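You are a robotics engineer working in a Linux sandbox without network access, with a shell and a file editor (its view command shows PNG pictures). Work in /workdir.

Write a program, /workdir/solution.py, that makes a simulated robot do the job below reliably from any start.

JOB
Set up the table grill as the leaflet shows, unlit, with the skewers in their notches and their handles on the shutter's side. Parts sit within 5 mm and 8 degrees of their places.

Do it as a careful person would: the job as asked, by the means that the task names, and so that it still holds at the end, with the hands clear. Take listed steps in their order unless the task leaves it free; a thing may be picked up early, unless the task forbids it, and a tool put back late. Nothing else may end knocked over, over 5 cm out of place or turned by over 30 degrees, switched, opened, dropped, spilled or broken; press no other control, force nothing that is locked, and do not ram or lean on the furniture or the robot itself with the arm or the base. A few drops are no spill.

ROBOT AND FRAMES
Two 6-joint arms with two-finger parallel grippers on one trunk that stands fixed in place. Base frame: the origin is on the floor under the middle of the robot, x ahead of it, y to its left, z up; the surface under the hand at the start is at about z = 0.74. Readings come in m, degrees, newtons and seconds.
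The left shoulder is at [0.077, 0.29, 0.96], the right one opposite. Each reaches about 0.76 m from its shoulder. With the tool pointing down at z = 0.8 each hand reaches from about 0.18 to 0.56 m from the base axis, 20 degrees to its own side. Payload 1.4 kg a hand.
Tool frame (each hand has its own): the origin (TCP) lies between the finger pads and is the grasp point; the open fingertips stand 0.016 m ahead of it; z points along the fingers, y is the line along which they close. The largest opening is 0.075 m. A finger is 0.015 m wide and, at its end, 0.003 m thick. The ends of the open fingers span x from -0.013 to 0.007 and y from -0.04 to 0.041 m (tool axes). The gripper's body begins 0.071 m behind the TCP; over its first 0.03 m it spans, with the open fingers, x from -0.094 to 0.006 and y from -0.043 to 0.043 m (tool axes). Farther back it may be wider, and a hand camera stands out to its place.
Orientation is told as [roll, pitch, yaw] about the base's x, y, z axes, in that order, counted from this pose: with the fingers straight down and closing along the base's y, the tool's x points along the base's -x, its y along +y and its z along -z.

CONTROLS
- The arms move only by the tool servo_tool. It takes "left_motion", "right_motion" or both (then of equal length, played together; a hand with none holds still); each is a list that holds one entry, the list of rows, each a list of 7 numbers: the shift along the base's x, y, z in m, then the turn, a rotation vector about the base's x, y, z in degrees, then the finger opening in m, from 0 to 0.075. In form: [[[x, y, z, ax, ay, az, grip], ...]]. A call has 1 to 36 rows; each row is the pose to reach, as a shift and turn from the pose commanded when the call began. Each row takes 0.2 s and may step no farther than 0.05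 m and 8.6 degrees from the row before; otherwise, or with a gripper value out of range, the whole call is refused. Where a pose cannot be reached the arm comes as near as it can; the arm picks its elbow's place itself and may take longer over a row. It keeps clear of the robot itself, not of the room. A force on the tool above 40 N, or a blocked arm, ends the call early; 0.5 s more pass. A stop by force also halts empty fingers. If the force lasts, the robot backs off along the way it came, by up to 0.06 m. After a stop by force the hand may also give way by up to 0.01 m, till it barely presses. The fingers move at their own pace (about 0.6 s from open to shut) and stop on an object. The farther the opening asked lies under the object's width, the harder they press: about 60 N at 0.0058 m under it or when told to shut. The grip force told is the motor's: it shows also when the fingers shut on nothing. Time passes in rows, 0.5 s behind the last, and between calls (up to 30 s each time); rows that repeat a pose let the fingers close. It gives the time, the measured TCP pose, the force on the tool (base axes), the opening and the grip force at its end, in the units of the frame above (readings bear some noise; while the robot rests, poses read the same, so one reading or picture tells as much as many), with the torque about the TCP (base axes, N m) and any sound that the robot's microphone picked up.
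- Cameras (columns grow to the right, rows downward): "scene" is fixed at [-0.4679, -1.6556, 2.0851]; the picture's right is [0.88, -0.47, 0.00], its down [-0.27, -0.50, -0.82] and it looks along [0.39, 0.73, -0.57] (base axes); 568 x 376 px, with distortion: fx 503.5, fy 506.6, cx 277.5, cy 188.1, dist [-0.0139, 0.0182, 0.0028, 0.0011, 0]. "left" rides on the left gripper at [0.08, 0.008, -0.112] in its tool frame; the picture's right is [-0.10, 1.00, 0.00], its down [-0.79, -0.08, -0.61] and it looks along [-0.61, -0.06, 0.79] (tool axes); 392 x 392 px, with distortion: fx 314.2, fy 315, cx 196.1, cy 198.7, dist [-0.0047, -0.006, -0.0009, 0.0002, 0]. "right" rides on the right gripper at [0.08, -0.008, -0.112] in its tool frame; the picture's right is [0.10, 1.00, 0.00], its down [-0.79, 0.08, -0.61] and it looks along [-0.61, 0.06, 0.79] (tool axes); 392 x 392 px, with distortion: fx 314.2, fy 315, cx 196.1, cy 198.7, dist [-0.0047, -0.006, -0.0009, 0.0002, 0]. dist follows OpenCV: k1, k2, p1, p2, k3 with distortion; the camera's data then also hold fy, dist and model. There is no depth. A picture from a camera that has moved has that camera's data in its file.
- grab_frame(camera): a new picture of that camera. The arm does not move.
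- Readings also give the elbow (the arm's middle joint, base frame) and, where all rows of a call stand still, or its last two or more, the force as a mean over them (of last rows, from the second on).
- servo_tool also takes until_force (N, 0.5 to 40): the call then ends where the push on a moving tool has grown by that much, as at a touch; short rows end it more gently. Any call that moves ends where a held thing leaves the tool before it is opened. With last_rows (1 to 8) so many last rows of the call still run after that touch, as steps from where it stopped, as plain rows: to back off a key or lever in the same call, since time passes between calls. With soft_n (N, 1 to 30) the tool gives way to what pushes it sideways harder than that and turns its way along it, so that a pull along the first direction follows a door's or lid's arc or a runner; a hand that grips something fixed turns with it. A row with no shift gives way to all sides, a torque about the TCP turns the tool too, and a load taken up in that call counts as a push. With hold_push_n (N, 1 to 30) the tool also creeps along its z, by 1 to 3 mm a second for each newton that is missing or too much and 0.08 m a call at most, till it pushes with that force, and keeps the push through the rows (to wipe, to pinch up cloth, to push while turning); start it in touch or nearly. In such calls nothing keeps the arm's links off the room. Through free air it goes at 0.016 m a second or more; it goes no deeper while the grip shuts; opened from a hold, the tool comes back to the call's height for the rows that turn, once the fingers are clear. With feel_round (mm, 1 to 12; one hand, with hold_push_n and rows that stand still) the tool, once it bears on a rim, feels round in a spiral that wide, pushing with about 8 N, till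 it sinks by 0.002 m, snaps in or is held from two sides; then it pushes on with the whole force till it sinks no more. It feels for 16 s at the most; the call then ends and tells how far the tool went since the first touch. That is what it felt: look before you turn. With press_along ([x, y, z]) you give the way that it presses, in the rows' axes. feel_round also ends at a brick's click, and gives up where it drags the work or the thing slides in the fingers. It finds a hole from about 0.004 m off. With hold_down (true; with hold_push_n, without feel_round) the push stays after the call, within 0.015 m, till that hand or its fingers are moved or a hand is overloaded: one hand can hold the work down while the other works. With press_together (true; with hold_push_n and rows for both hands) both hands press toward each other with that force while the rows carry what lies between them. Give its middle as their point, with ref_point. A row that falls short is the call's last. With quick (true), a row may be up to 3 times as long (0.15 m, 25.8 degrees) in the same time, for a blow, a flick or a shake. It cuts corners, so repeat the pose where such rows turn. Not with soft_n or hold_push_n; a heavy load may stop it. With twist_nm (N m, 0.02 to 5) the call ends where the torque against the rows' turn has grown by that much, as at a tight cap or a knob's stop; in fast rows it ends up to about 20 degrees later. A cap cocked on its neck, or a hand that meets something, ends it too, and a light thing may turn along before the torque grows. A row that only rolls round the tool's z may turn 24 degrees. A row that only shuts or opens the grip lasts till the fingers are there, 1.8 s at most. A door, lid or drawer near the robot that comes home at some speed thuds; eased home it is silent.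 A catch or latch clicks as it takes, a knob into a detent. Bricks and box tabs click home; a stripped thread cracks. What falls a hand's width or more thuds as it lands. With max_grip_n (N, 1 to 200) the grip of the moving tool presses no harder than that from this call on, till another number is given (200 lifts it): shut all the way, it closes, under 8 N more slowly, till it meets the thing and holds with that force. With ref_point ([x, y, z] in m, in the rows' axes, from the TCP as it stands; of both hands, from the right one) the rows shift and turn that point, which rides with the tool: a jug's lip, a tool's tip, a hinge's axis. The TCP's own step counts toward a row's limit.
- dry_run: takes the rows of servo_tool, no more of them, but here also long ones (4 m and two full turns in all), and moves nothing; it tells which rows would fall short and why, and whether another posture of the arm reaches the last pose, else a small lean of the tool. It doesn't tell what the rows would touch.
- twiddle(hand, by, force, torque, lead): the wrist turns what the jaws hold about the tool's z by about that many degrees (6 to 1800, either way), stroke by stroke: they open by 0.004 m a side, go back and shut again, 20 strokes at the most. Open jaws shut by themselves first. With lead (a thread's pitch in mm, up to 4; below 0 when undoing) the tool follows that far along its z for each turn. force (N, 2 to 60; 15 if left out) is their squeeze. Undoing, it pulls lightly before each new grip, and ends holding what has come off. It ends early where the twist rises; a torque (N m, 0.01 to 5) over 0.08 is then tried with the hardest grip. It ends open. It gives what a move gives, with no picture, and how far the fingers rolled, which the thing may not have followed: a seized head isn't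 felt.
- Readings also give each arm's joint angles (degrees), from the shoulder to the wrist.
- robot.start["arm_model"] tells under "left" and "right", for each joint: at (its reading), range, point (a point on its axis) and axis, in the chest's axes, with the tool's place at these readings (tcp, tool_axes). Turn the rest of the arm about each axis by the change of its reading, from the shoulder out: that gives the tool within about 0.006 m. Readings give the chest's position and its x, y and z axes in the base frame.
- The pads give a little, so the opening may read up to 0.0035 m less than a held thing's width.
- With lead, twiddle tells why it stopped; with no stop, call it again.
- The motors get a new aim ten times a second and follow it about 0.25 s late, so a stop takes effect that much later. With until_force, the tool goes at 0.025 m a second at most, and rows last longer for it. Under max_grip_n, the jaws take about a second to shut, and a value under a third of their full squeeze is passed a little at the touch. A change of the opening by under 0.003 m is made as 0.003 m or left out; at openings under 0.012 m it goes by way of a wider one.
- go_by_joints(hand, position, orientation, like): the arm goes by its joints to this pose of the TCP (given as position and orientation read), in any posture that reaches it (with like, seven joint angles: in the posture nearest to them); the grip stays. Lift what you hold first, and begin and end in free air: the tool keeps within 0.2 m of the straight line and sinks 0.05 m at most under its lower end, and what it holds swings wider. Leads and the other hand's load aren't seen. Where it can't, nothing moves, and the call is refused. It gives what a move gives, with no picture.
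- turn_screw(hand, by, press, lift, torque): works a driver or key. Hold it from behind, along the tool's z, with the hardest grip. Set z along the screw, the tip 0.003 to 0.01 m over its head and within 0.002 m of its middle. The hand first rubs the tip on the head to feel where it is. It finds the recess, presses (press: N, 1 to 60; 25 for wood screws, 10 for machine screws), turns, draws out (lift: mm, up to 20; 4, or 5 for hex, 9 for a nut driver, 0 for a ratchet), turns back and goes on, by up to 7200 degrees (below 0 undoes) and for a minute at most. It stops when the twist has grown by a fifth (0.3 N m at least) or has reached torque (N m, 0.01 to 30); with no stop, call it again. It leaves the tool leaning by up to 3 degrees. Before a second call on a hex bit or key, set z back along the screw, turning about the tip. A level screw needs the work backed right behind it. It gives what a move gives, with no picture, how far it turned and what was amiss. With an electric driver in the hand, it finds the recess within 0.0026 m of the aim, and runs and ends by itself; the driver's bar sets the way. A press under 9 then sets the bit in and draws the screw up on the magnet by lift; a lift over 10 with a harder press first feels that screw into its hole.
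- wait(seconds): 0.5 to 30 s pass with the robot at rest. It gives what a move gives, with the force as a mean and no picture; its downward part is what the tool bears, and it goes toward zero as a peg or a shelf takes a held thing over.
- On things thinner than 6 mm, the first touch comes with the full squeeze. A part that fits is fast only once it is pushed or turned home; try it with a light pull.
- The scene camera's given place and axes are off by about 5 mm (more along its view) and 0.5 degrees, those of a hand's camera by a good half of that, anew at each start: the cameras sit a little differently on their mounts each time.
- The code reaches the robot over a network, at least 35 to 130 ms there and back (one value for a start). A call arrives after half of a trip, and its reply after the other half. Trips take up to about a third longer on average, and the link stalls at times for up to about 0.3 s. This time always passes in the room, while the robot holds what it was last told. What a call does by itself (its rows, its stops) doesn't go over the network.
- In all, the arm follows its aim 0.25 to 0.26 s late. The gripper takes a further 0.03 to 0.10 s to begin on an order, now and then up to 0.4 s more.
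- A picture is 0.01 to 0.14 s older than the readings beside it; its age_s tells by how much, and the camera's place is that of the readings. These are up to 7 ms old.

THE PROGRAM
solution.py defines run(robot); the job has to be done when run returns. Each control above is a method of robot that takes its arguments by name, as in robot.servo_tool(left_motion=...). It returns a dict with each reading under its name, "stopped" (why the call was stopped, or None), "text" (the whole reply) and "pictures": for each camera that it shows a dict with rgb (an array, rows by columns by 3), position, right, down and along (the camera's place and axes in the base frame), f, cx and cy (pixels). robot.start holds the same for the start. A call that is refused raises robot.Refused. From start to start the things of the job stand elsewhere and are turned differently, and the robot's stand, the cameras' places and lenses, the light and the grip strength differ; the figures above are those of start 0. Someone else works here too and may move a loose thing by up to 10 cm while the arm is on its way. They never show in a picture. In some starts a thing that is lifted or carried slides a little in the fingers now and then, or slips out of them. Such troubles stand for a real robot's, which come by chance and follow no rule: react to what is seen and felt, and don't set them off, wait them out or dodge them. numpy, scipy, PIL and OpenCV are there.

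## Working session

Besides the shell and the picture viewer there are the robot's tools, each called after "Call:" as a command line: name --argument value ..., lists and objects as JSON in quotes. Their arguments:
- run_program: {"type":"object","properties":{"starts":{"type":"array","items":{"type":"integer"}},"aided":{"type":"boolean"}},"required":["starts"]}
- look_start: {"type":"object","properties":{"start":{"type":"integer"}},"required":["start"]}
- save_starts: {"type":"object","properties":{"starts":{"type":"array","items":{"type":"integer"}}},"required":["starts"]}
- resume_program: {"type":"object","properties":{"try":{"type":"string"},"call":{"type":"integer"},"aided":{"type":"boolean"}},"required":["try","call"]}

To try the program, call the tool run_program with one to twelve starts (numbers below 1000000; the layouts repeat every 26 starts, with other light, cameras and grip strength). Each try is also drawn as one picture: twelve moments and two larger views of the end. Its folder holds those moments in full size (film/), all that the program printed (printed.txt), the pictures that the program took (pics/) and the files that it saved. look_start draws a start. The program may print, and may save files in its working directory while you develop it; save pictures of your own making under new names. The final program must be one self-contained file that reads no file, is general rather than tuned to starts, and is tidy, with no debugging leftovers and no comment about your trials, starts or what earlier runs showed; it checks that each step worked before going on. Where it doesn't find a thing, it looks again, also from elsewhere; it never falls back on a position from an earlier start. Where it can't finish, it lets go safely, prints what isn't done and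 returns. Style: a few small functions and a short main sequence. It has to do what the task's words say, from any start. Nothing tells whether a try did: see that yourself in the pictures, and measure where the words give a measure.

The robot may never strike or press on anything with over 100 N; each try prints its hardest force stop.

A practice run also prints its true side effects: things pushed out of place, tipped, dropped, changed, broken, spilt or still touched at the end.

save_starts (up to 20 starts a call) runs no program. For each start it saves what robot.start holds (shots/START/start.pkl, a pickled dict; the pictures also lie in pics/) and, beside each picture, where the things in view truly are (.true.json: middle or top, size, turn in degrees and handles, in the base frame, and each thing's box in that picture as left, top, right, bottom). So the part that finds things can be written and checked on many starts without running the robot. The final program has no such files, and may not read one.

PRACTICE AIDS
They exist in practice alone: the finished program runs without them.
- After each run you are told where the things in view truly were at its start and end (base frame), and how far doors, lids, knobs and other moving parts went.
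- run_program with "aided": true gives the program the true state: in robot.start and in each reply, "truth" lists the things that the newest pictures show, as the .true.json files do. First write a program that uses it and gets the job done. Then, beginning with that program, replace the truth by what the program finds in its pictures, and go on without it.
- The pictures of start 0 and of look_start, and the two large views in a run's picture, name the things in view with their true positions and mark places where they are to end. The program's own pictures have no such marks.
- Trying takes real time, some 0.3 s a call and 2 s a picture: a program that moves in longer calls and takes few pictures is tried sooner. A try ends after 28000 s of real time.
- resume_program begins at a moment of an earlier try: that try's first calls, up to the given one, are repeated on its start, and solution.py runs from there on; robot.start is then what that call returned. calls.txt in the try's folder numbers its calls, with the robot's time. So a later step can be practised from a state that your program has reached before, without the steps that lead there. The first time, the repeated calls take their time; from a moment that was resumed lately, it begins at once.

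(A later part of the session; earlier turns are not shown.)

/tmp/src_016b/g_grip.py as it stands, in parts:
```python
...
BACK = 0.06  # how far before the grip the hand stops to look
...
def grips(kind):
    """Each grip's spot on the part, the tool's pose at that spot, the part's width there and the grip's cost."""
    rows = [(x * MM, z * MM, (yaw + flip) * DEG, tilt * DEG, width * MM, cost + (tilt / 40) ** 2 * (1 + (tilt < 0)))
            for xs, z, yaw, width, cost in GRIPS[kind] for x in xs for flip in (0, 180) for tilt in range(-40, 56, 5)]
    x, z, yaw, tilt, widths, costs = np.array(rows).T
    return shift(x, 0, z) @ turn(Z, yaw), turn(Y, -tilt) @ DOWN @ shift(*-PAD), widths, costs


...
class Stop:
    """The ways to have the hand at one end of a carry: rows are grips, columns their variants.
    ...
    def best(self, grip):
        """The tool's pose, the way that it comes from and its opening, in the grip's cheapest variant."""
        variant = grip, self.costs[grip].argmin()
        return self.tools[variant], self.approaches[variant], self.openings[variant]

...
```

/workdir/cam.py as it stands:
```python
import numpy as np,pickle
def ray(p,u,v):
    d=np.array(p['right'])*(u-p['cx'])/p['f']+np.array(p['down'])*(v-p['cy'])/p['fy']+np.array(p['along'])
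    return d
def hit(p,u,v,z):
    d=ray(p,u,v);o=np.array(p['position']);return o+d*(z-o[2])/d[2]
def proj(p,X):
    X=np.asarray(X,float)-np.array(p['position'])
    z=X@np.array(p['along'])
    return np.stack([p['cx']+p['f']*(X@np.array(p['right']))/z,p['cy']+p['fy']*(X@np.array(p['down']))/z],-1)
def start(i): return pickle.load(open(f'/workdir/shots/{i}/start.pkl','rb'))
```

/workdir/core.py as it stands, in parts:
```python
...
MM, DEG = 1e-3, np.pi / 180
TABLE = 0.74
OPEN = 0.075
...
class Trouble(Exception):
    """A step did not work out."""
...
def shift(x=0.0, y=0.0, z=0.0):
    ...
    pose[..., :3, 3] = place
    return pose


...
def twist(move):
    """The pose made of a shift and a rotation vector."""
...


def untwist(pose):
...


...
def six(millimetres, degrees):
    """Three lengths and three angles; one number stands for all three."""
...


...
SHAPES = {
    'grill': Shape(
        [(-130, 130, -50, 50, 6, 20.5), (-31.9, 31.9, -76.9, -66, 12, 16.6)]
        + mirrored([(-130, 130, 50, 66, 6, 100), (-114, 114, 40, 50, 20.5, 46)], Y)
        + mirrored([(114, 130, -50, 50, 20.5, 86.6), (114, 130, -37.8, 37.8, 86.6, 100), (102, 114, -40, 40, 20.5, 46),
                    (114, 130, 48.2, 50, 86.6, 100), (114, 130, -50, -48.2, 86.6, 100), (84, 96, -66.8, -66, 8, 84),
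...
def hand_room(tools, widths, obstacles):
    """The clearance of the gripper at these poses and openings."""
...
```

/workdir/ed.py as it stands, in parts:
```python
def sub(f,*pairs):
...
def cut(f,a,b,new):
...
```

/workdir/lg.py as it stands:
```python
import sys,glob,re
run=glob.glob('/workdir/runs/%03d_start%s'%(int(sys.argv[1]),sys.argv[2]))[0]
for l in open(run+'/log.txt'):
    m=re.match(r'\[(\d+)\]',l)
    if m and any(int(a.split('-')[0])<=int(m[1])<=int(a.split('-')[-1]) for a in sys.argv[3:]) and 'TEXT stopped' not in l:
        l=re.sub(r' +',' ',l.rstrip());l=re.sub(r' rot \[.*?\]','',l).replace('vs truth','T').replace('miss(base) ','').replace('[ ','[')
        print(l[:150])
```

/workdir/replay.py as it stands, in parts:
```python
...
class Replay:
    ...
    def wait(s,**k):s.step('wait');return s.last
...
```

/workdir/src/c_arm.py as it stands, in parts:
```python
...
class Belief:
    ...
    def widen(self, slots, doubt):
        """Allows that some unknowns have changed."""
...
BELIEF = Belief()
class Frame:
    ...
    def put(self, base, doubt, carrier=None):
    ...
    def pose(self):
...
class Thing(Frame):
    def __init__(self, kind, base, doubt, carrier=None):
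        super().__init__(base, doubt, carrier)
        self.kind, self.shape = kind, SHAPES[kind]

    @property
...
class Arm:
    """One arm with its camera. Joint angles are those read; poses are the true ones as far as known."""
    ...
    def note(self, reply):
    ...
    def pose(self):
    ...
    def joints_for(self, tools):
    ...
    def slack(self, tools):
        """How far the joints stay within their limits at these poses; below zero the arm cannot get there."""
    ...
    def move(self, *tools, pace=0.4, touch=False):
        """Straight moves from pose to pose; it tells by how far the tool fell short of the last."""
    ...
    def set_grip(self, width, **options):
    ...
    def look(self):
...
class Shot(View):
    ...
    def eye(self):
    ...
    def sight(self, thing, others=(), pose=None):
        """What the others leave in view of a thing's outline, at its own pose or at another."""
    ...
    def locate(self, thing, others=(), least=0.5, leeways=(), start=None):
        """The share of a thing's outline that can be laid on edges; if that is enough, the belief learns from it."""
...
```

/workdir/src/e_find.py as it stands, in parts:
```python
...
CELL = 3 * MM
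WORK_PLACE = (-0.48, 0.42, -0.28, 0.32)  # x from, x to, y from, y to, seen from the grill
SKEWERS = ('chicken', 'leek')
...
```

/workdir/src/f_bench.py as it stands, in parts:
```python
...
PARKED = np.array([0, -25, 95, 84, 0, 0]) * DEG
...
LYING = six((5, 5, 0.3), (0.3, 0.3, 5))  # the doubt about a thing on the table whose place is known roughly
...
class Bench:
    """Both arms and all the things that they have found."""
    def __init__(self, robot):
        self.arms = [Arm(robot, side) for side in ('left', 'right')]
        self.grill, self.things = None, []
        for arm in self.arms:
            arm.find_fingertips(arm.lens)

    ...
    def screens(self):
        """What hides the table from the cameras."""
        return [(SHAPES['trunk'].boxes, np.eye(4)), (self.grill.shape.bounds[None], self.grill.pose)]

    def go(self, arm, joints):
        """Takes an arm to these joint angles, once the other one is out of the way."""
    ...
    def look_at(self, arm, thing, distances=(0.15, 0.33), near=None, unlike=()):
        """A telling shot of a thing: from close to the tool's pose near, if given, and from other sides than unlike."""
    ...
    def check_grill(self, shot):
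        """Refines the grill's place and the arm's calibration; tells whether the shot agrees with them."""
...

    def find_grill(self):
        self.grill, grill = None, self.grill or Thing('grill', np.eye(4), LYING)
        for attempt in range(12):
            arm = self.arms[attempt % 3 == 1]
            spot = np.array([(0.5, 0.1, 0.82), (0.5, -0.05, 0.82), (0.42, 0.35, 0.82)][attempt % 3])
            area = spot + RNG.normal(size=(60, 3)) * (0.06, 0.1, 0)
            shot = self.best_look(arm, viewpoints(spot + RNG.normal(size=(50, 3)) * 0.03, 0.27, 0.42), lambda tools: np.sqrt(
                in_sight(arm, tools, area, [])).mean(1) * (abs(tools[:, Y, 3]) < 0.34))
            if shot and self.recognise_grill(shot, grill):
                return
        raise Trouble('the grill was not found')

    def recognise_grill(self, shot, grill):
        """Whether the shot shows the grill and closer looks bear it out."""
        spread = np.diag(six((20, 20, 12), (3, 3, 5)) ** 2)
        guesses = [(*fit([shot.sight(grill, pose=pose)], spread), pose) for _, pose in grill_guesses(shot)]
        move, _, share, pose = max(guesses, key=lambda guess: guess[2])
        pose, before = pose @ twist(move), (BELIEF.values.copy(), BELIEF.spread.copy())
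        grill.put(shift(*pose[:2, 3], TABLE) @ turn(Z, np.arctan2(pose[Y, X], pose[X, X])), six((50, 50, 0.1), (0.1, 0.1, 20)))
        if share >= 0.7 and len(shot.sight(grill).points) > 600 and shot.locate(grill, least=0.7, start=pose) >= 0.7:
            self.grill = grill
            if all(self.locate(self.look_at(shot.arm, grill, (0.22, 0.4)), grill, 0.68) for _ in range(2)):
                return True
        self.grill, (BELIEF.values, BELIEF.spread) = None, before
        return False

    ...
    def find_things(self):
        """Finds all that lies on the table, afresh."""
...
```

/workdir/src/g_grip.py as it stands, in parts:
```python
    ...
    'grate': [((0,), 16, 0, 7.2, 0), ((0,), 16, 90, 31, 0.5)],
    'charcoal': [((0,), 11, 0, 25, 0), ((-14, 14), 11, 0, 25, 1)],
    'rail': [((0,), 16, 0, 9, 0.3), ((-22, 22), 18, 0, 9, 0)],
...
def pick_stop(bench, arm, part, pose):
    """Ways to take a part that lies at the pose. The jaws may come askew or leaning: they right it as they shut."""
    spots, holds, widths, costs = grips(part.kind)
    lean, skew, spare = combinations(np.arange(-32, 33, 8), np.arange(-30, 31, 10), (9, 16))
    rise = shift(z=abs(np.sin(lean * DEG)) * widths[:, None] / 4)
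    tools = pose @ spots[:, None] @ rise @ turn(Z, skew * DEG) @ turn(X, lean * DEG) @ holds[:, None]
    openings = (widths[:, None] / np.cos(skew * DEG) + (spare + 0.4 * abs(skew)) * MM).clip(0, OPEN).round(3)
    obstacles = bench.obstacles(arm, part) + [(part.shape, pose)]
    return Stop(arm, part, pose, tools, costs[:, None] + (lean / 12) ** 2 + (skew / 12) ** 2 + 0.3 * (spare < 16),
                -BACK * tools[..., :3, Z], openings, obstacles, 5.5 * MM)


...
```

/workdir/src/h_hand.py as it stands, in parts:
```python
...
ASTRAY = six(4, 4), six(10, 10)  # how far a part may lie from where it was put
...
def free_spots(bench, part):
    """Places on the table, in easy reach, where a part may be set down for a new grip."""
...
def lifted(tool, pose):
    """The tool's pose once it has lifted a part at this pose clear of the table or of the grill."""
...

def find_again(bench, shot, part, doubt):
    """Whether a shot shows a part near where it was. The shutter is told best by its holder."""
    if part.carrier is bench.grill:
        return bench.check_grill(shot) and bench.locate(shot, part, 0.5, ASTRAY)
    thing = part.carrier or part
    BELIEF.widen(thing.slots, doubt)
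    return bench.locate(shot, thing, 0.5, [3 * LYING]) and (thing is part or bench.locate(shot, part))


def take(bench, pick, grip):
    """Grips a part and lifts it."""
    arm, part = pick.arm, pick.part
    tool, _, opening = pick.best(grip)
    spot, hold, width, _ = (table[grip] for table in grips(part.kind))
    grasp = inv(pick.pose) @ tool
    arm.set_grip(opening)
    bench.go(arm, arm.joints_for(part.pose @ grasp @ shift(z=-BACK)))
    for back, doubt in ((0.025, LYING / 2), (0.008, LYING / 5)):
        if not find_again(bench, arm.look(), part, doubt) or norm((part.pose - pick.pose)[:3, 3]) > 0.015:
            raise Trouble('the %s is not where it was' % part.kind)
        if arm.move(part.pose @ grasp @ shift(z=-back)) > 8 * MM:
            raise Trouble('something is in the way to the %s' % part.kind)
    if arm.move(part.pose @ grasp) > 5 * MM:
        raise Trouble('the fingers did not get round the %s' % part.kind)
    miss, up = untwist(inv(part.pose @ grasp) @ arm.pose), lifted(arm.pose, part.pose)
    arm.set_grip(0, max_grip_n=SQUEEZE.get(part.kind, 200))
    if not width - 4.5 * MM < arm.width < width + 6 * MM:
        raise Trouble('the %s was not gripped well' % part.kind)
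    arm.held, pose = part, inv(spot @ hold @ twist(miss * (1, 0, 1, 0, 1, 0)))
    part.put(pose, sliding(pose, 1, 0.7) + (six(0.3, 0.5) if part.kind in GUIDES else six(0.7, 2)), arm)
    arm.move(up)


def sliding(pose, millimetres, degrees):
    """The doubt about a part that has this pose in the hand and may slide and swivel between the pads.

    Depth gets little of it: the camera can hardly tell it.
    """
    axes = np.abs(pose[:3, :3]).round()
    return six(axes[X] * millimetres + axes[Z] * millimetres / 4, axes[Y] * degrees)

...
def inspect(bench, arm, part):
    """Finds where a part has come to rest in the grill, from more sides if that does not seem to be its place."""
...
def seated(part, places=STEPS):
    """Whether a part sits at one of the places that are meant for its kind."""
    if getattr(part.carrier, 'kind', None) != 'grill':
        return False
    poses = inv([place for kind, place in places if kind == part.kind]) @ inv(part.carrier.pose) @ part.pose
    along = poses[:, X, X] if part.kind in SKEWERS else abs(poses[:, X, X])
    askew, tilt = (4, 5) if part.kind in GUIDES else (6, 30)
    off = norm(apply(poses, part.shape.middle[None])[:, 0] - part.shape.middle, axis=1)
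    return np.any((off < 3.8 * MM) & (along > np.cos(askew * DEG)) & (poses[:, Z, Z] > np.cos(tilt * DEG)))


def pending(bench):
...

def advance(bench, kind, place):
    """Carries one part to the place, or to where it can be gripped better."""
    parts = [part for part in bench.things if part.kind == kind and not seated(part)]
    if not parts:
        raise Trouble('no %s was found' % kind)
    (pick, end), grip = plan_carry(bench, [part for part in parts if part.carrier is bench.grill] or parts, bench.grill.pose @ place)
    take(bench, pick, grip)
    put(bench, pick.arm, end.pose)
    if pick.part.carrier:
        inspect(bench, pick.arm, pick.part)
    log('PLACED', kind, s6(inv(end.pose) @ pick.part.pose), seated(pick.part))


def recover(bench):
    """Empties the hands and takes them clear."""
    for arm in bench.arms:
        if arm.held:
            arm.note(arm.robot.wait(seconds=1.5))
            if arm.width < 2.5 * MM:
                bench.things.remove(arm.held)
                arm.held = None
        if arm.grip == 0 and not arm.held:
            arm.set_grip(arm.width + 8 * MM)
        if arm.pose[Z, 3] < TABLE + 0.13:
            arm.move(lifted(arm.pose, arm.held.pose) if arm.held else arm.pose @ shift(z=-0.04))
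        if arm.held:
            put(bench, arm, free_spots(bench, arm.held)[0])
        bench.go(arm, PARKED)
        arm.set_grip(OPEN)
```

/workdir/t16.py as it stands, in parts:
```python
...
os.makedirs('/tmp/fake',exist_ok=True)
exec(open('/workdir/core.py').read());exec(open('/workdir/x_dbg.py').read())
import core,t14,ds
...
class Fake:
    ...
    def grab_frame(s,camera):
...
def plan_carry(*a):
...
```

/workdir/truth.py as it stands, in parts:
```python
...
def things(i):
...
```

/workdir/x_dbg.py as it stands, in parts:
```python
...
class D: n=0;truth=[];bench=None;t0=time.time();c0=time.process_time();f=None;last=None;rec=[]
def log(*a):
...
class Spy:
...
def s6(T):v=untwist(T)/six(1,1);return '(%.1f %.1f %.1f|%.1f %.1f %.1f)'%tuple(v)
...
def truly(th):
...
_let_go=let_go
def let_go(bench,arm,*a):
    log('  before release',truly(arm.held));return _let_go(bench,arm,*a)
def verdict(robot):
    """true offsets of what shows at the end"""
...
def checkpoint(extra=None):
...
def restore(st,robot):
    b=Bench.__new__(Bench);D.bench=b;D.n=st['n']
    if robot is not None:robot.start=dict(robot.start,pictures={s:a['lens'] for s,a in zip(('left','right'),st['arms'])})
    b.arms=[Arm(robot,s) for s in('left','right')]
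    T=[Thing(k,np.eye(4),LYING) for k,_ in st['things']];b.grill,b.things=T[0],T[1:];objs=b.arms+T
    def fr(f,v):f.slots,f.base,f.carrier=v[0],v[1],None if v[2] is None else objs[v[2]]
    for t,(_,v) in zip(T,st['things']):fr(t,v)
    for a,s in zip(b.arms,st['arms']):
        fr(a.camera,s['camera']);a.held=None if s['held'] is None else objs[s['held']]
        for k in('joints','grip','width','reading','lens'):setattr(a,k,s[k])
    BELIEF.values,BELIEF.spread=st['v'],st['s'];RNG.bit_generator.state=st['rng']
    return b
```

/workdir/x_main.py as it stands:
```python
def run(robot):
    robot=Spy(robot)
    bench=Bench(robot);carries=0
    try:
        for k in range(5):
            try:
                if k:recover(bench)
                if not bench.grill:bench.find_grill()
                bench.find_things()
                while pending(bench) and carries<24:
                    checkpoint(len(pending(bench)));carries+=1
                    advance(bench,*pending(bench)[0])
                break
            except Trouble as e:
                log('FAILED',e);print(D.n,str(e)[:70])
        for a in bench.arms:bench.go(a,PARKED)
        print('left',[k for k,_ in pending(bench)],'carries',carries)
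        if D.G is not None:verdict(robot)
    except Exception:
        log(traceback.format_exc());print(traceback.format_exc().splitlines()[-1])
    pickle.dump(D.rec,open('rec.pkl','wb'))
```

```bash
cd /workdir; ls runs | grep -E "^01[4-6]" | tr '\n' ' '; cat t14.py | head -20; cat ed.py
```

```text
014_start4 015_start0 015_start1 015_start14 015_start2 015_start3 015_start4 015_start6 015_start7 016_start0 016_start12 016_start14 016_start2 016_start3 016_start4 016_start6 016_start7 from ds import *
import time,sys
from cam import start
PLACES=[('shutter',shift(0,-70.2*MM,16.6*MM)),('pan',shift(0,0,20.5*MM))]+[('grate',shift(x*MM,0,46*MM)) for x in(-56,56)]+[('charcoal',shift(x*MM,y*MM,51.3*MM)) for y in(23.5,-23.5) for x in(-56,56)]+[('rail',shift(0,y*MM,86.6*MM)) for y in(43,-43)]+[(k,shift(x*MM,0,95.6*MM)@turn(Z,90*DEG)) for k,x in zip(['chicken','leek']*3,range(-88,89,44))]
LEAF={14:(-.015,.194),2:(.09,.206),4:(.057,.197),8:(-.018,.185),13:(.027,.215),23:(.03,.218),1:(-.069,.188),3:(.018,.209),5:(.057,.215),12:(-.033,.221),22:(-.003,.218),11:(.051,.218)}
def bench(n):
    L,T=load(n)
    class R:start=start(n)
    BELIEF.__init__();b=Bench(R)
    for k,p in T:
        t=Thing(k,p,LYING)
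        if k=='grill':b.grill=t
        else:b.things.append(t)
    b.things.append(Thing('leaflet',b.grill.pose@shift(*LEAF[n])@turn(X,-30*DEG),LYING))
    return b
if __name__=='__main__':
  for n in map(int,sys.argv[1:]):
    b=bench(n);out=[];t0=time.time()
    for kind,P in PLACES:
        sp,ho,w,c=grips(kind);res=[]
def sub(f,*pairs):
    f=f if f.startswith('x_') or f.startswith('t') else 'src/'+f
    s=open(f).read()
    for a,b in zip(pairs[::2],pairs[1::2]):
        assert s.count(a)==1,(f,a,s.count(a));s=s.replace(a,b)
    open(f,'w').write(s)
def cut(f,a,b,new):
    f=f if f.startswith('x_') or f.startswith('t') else 'src/'+f
    s=open(f).read();assert s.count(a)==1,(f,a,s.count(a));i=s.index(a);j=s.index(b,i+1) if b else len(s)
    open(f,'w').write(s[:i]+new+s[j:])
```

```bash
cd /workdir; python lg.py 18 0 221-237; python lg.py 18 0 159-162 183-186
```

```text
[221] loc l charcoal 0.96 35 moved (-0.3 0.1 -0.1|0.3 2.0 -0.6) T [0.2 -0.3 -1.3] tilt 0
[221] loc l grill 0.98 204 moved (-0.8 -0.1 0.2|0.0 0.0 0.1) T [1.2 -4.5 0. ]
[221] cheapest 2.8 0.1s
[221] release (0.0 -0.0 4.0|-0.0 -0.0 0.0) opening 29
[222] go l [-34.8 48.7 58.8 72.5 1.7 53.8] miss [0. 0.5 -0.6 0.4 -0.3 0.1] 0.2s
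[223] move [0.7 -0.8 2.5] F [0.4 1.2 1.1]
[224] loc l charcoal 0.90*/0.93 35 moved (-0.0 -0.0 0.1|-0.1 -0.2 -0.1) T [0.7 -1.4 -2. ] tilt 2
[224] loc l grill 0.98 163 moved (0.1 -0.5 -0.4|-0.0 -0.0 -0.0) T [1.1 -4.5 0. ]
[225] move [1.2 -0.3 0.6] F [0.4 0.5 0.7]
[226] move [0.1 0.5 -0.7] F [-2.4 0.9 -0.1]
[227] move [0. -0.1 -1.5] F [2.3 -2.5 -0.1]
[228] loc l charcoal 0.97 35 moved (-0.0 -0.1 0.1|-0.2 0.2 -0.2) T [1.2 -1.2 -0.6] tilt 2
[228] loc l grill 0.97 113 moved (0.2 -0.1 0.3|0.1 0.1 -0.0) T [1.1 -4.6 0. ]
[228] bottom charcoal [-0.2 -1. -1.8] top -1.7
[228] before release TRUE [-1. 0. 3.2] yaw 0 tilt 2
[229] grip 29.1 -> 28.8
[230] move [0.1 0.3 -3. ] F [0.9 0.3 -0.6]
[231] grip 75.0 -> 75.0
[232] go l [-28.9 57.6 42.8 74.8 1.6 -3.4] miss [-0.1 -0.1 -0.1 0.2 -0. 0.2] 0.1s
[233] loc l grill 0.92 320 moved (-0.8 0.5 -0.6|-0.0 -0.0 0.1) T [0.1 -4.5 0. ]
[233] inspect charcoal 0.95 (-1.9 3.3 -0.0|-4.1 0.1 0.2)
[234] go l [-30.4 49.1 57.3 82.7 -6.3 -81.9] miss [-0. -0.2 0.7 -0.6 0. -0.1] 0.1s
[235] loc l grill 0.92 352 moved (-0.5 -1.4 0.3|-0.1 0.2 -0.2) T [0. -4.5 0. ]
[235] inspect charcoal 0.95 (-1.8 3.4 -0.0|-3.1 0.4 0.3)
[236] go l [-26.5 28.4 71.6 69.4 11.3 -34.4] miss [-0. 0.2 -0.2 0.3 -0.3 -0.5] 0.2s
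[237] loc l grill 0.93 781 moved (1.3 1.5 0.7|0.1 -0.2 0.1) T [-0.1 -4.6 0. ]
[237] inspect charcoal 0.93 (-1.6 3.1 0.1|-4.7 0.3 0.2)
[237] inspected charcoal 0.93 err [-1.4 1. -0.1] tilt 0 TRUE [-0. 3. 0.2] yaw 1 tilt 0
[237] PLACED charcoal (-1.6 2.9 0.1|-4.7 0.3 0.3) False
[237] CHECKPOINT 9 cpu 81 wall 615
[237] cheapest inf 6.2s
[237] TROUBLE in cheapest : no way to handle the charcoal
[237] FAILED no way to handle the charcoal
[159] loc l charcoal 1.00 19 moved (-0.1 -0.0 0.1|-0.1 -0.0 -0.1) T [-0. -1. 0.1] tilt 4
[159] loc l grill 0.93 128 moved (0.5 -0.1 0.1|0.0 -0.1 0.0) T [1.1 -4.2 0. ]
[159] bottom charcoal [0.5 -0.6 0.2] top 0.3
[159] before release TRUE [1. 0. 1.2] yaw 0 tilt 4
[160] grip 29.1 -> 28.5
[161] move [1.9 -0.9 -2.8] F [-0.2 0.1 -1.1]
[162] grip 75.0 -> 75.0
[183] loc r charcoal 0.93 38 moved (-0.2 -0.1 0.2|0.0 -0.6 -0.1) T [-2.6 -1.7 -2.9] tilt 4
[183] loc r grill 0.92 105 moved (-0.6 -0.8 -0.2|-0.0 -0.1 0.1) T [1.2 -4.5 -0. ]
[183] bottom charcoal [0.3 1.3 1.5] top 2.3
[183] before release TRUE [2. 2. 8.2] yaw 1 tilt 4
[184] grip 29.1 -> 28.5
[185] move [1.4 0.5 -0.9] F [-1.1 0.1 -1.4]
[186] grip 75.0 -> 74.7
```

```bash
cd /workdir; cp -r src /tmp/src_018; cat > /tmp/e.py <<'EOF'
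from ed import *
sub('e_find.py','WORK_PLACE = (-0.48, 0.42, -0.28, 0.32)','WORK_PLACE = (-0.48, 0.42, -0.268, 0.32)')
sub('f_bench.py',"""        self.grill, self.things = None, []
""","""        self.grill, self.things, self.failed_grips = None, [], []
""","""        return [(SHAPES['trunk'].boxes, np.eye(4)), (self.grill.shape.bounds[None], self.grill.pose)]""",
"""        return [(SHAPES['trunk'].boxes, shift(0.012)), (self.grill.shape.bounds[None], self.grill.pose)]""",
"""    def find_grill(self):
        self.grill, grill = None, self.grill or Thing('grill', np.eye(4), LYING)
""","""    def find_grill(self):
        \"\"\"Makes sure of the grill's place; searches for it if it is not there.\"\"\"
        arm = max(self.arms, key=lambda arm: norm(arm.joints - PARKED))
        if self.grill and any(self.locate(self.look_at(arm, self.grill, (0.25, 0.45)), self.grill, 0.68, [LYING]) for _ in range(2)):
            return
        known, self.grill = self.grill, None
        grill = known or Thing('grill', np.eye(4), LYING)
""","""        raise Trouble('the grill was not found')
""","""        self.grill = known
        raise Trouble('the grill was not found')
""",
"""        pose, before = pose @ twist(move), (BELIEF.values.copy(), BELIEF.spread.copy())""",
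"""        pose, before = pose @ twist(move), (grill.base, BELIEF.values.copy(), BELIEF.spread.copy())""",
"""        self.grill, (BELIEF.values, BELIEF.spread) = None, before""","""        self.grill, (grill.base, BELIEF.values, BELIEF.spread) = None, before""")
sub('c_arm.py',"""        self.kind, self.shape = kind, SHAPES[kind]
""","""        self.kind, self.shape, self.corrections = kind, SHAPES[kind], 0
""")
sub('g_grip.py',"""((-14, 14), 11, 0, 25, 1)],""","""((-14, 14), 11, 0, 25, 1), ((-27, 27), 11, 0, 24, 2.5)],""",
"""    obstacles = bench.obstacles(arm, part) + [(part.shape, pose)]
    return Stop(arm, part, pose, tools, costs[:, None] + (lean / 12) ** 2 + (skew / 12) ** 2 + 0.3 * (spare < 16),
                -BACK * tools[..., :3, Z], openings, obstacles, 5.5 * MM)""",
"""    costs = costs[:, None] + (lean / 12) ** 2 + (skew / 12) ** 2 + 0.3 * (spare < 16)
    for failed in bench.failed_grips:
        costs = costs + 2 * np.exp(-norm(untwist(inv(failed) @ tools) / six(25, 20), axis=-1) ** 2)
    obstacles = bench.obstacles(arm, part) + [(part.shape, pose)]
    return Stop(arm, part, pose, tools, costs, -BACK * tools[..., :3, Z], openings, obstacles, 5.5 * MM)""")
cut('h_hand.py','def find_again(','    if arm.move(part.pose @ grasp) > 5','''def find_again(bench, shot, part, doubt):
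    """Finds a part near where it was. The shutter is told best by its holder."""
    was, thing = part.middle, part.carrier or part
    if thing is bench.grill:
        found = bench.check_grill(shot) and bench.locate(shot, part, 0.5, ASTRAY)
    else:
        BELIEF.widen(thing.slots, doubt)
        found = bench.locate(shot, thing, 0.6, [3 * LYING]) and (thing is part or bench.locate(shot, part))
    if not found or norm(part.middle - was) > 0.02:
        raise Trouble('the %s is not where it was' % part.kind)


def reach_for(bench, pick, grip):
    """Brings the open hand before a part and looks closely; tells whether there is still room for the grip."""
    arm, part = pick.arm, pick.part
    tool, _, opening = pick.best(grip)
    way = inv(pick.pose) @ tool @ shift(z=-np.array([0, 0.01, 0.025, BACK]))
    planned = hand_room(part.pose @ way, opening, bench.obstacles(arm)).min()
    arm.set_grip(opening)
    bench.go(arm, arm.joints_for(part.pose @ way[-1]))
    shot = arm.look()
    find_again(bench, shot, part, LYING / 2)
    for other in bench.things:
        if other is not part and other.carrier is None and other.kind != 'leaflet' and hand_room(
                tool[None], opening, [(other.shape, other.pose)])[0] < 0.015 and len(bench.sight(shot, other).points) > 50:
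            bench.locate(shot, other, 0.7, [LYING])
    room = hand_room(part.pose @ way, opening, bench.obstacles(arm)).min()
    return room > min(planned - 0.5 * MM, 3.5 * MM) and arm.slack(part.pose @ way).min() > -DEG


def take(bench, pick, grip):
    """Grips the part before the hand and lifts it."""
    arm, part, grasp = pick.arm, pick.part, inv(pick.pose) @ pick.best(grip)[0]
    spot, hold, width, _ = (table[grip] for table in grips(part.kind))
    bench.failed_grips.append(part.pose @ grasp)
    for back in (0.025, 0.008):
        if arm.move(part.pose @ grasp @ shift(z=-back)) > 8 * MM:
            raise Trouble('something is in the way to the %s' % part.kind)
        if back > 0.01:
            find_again(bench, arm.look(), part, LYING / 5)
''')
sub('h_hand.py',"""    arm.move(up)
""","""    arm.move(up)
    bench.failed_grips.pop()
""",
"""    return np.any((off < 3.8 * MM)""","""    return np.any((off < min(3.8 + 0.4 * part.corrections, 5) * MM)""")
cut('h_hand.py','def advance(','def recover(','''def advance(bench, kind, place):
    """Carries one part to the place, or to where it can be gripped better."""
    parts = [part for part in bench.things if part.kind == kind and not seated(part)]
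    astray = [part for part in parts if part.carrier is bench.grill]
    if not parts:
        raise Trouble('no %s was found' % kind)
    for part in astray:
        part.corrections += 1
    for _ in range(4):
        (pick, end), grip = plan_carry(bench, astray or parts, bench.grill.pose @ place)
        if reach_for(bench, pick, grip):
            break
    else:
        raise Trouble('no room to grip the %s' % kind)
    take(bench, pick, grip)
    put(bench, pick.arm, end.pose)
    if pick.part.carrier:
        inspect(bench, pick.arm, pick.part)
    log('PLACED', kind, s6(inv(end.pose) @ pick.part.pose), seated(pick.part))


''')
cut('h_hand.py','def recover(',None,'''def back_off(bench):
    """Takes the hands up and out of whatever they have met, and notes what has slipped out of them."""
    for arm in bench.arms:
        if arm.held:
            arm.note(arm.robot.wait(seconds=1.5))
            if arm.width < 2.5 * MM:
                bench.things.remove(arm.held)
                arm.held = None
        if arm.grip == 0 and not arm.held:
            arm.set_grip(arm.width + 8 * MM)
        if arm.pose[Z, 3] < TABLE + 0.13:
            arm.move(lifted(arm.pose, arm.held.pose) if arm.held else arm.pose @ shift(z=-0.04))


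def empty_hands(bench):
    for arm in bench.arms:
        if arm.held:
            put(bench, arm, free_spots(bench, arm.held)[0])
        if hand_room(arm.pose[None], OPEN, bench.obstacles(arm))[0] < 5 * MM:
            bench.go(arm, PARKED)
        arm.set_grip(OPEN)
''')
sub('x_dbg.py',"""def let_go(bench,arm,*a):
    log('  before release',truly(arm.held));return _let_go(bench,arm,*a)""",
"""def let_go(bench,arm,place,opening,rise):
    part=arm.held;log('  before release',truly(part))
    if D.G is not None and part.kind=='charcoal':
        arm.set_grip(opening);arm.robot.grab_frame(camera=arm.side);log('  opened',truly(part))
    return _let_go(bench,arm,place,opening,rise)""",
"""    b.arms=[Arm(robot,s) for s in('left','right')]""","""    b.arms=[Arm(robot,s) for s in('left','right')];b.failed_grips=[]""")
open('x_main.py','w').write('''def run(robot):
    robot=Spy(robot)
    bench=Bench(robot);carries=0
    try:
        for k in range(6):
            try:
                back_off(bench)
                bench.find_grill()
                empty_hands(bench)
                bench.find_things()
                while pending(bench) and carries<26:
                    checkpoint(len(pending(bench)));carries+=1
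                    advance(bench,*pending(bench)[0])
                break
            except Trouble as e:
                log('FAILED',e);print(D.n,str(e)[:60])
                if 'no way to handle' in str(e):break
        for a in bench.arms:bench.go(a,PARKED)
        print('left',len(pending(bench)),'carries',carries)
        if D.G is not None:verdict(robot)
    except Exception:
        log(traceback.format_exc());print(traceback.format_exc().splitlines()[-1])
    pickle.dump(D.rec,open('rec.pkl','wb'))
''')
EOF
PYTHONPATH=. python /tmp/e.py; export OMP_NUM_THREADS=1; python build.py x_dbg.py x_main.py; python t16.py 2 12
```

```text
2 59 |1.6 shu l0.0 |0.9 pan r0.9 |0.1 gra l0.1 |0.3 gra r0.3 |2.3 cha l0.4 |2.4 cha r0.2 |2.9 cha l1.1 |6.5 cha r0.0 |2.4 cha l0.2 |0.2 rai l0.0 |0.1 rai l0.0 |0.0 chi l0.0 |0.0 lee l0.0 |0.0 chi l0.0 |2.7 lee l2.4 |0.2 chi l0.1
12 68 |1.6 shu l0.0 |0.2 pan r0.1 |0.5 gra l0.5 |0.0 gra r0.0 |2.2 cha l0.3 |1.9 cha r0.0 |3.9 cha l2.1 |6.7 cha r0.8 |1.8 cha r0.0 |0.1 rai l0.0 |2.7 rai l2.3 |0.0 chi l0.0 |0.0 lee l0.0 |0.0 chi l0.0 |0.1 lee l0.1 |0.1 chi l0.1
```

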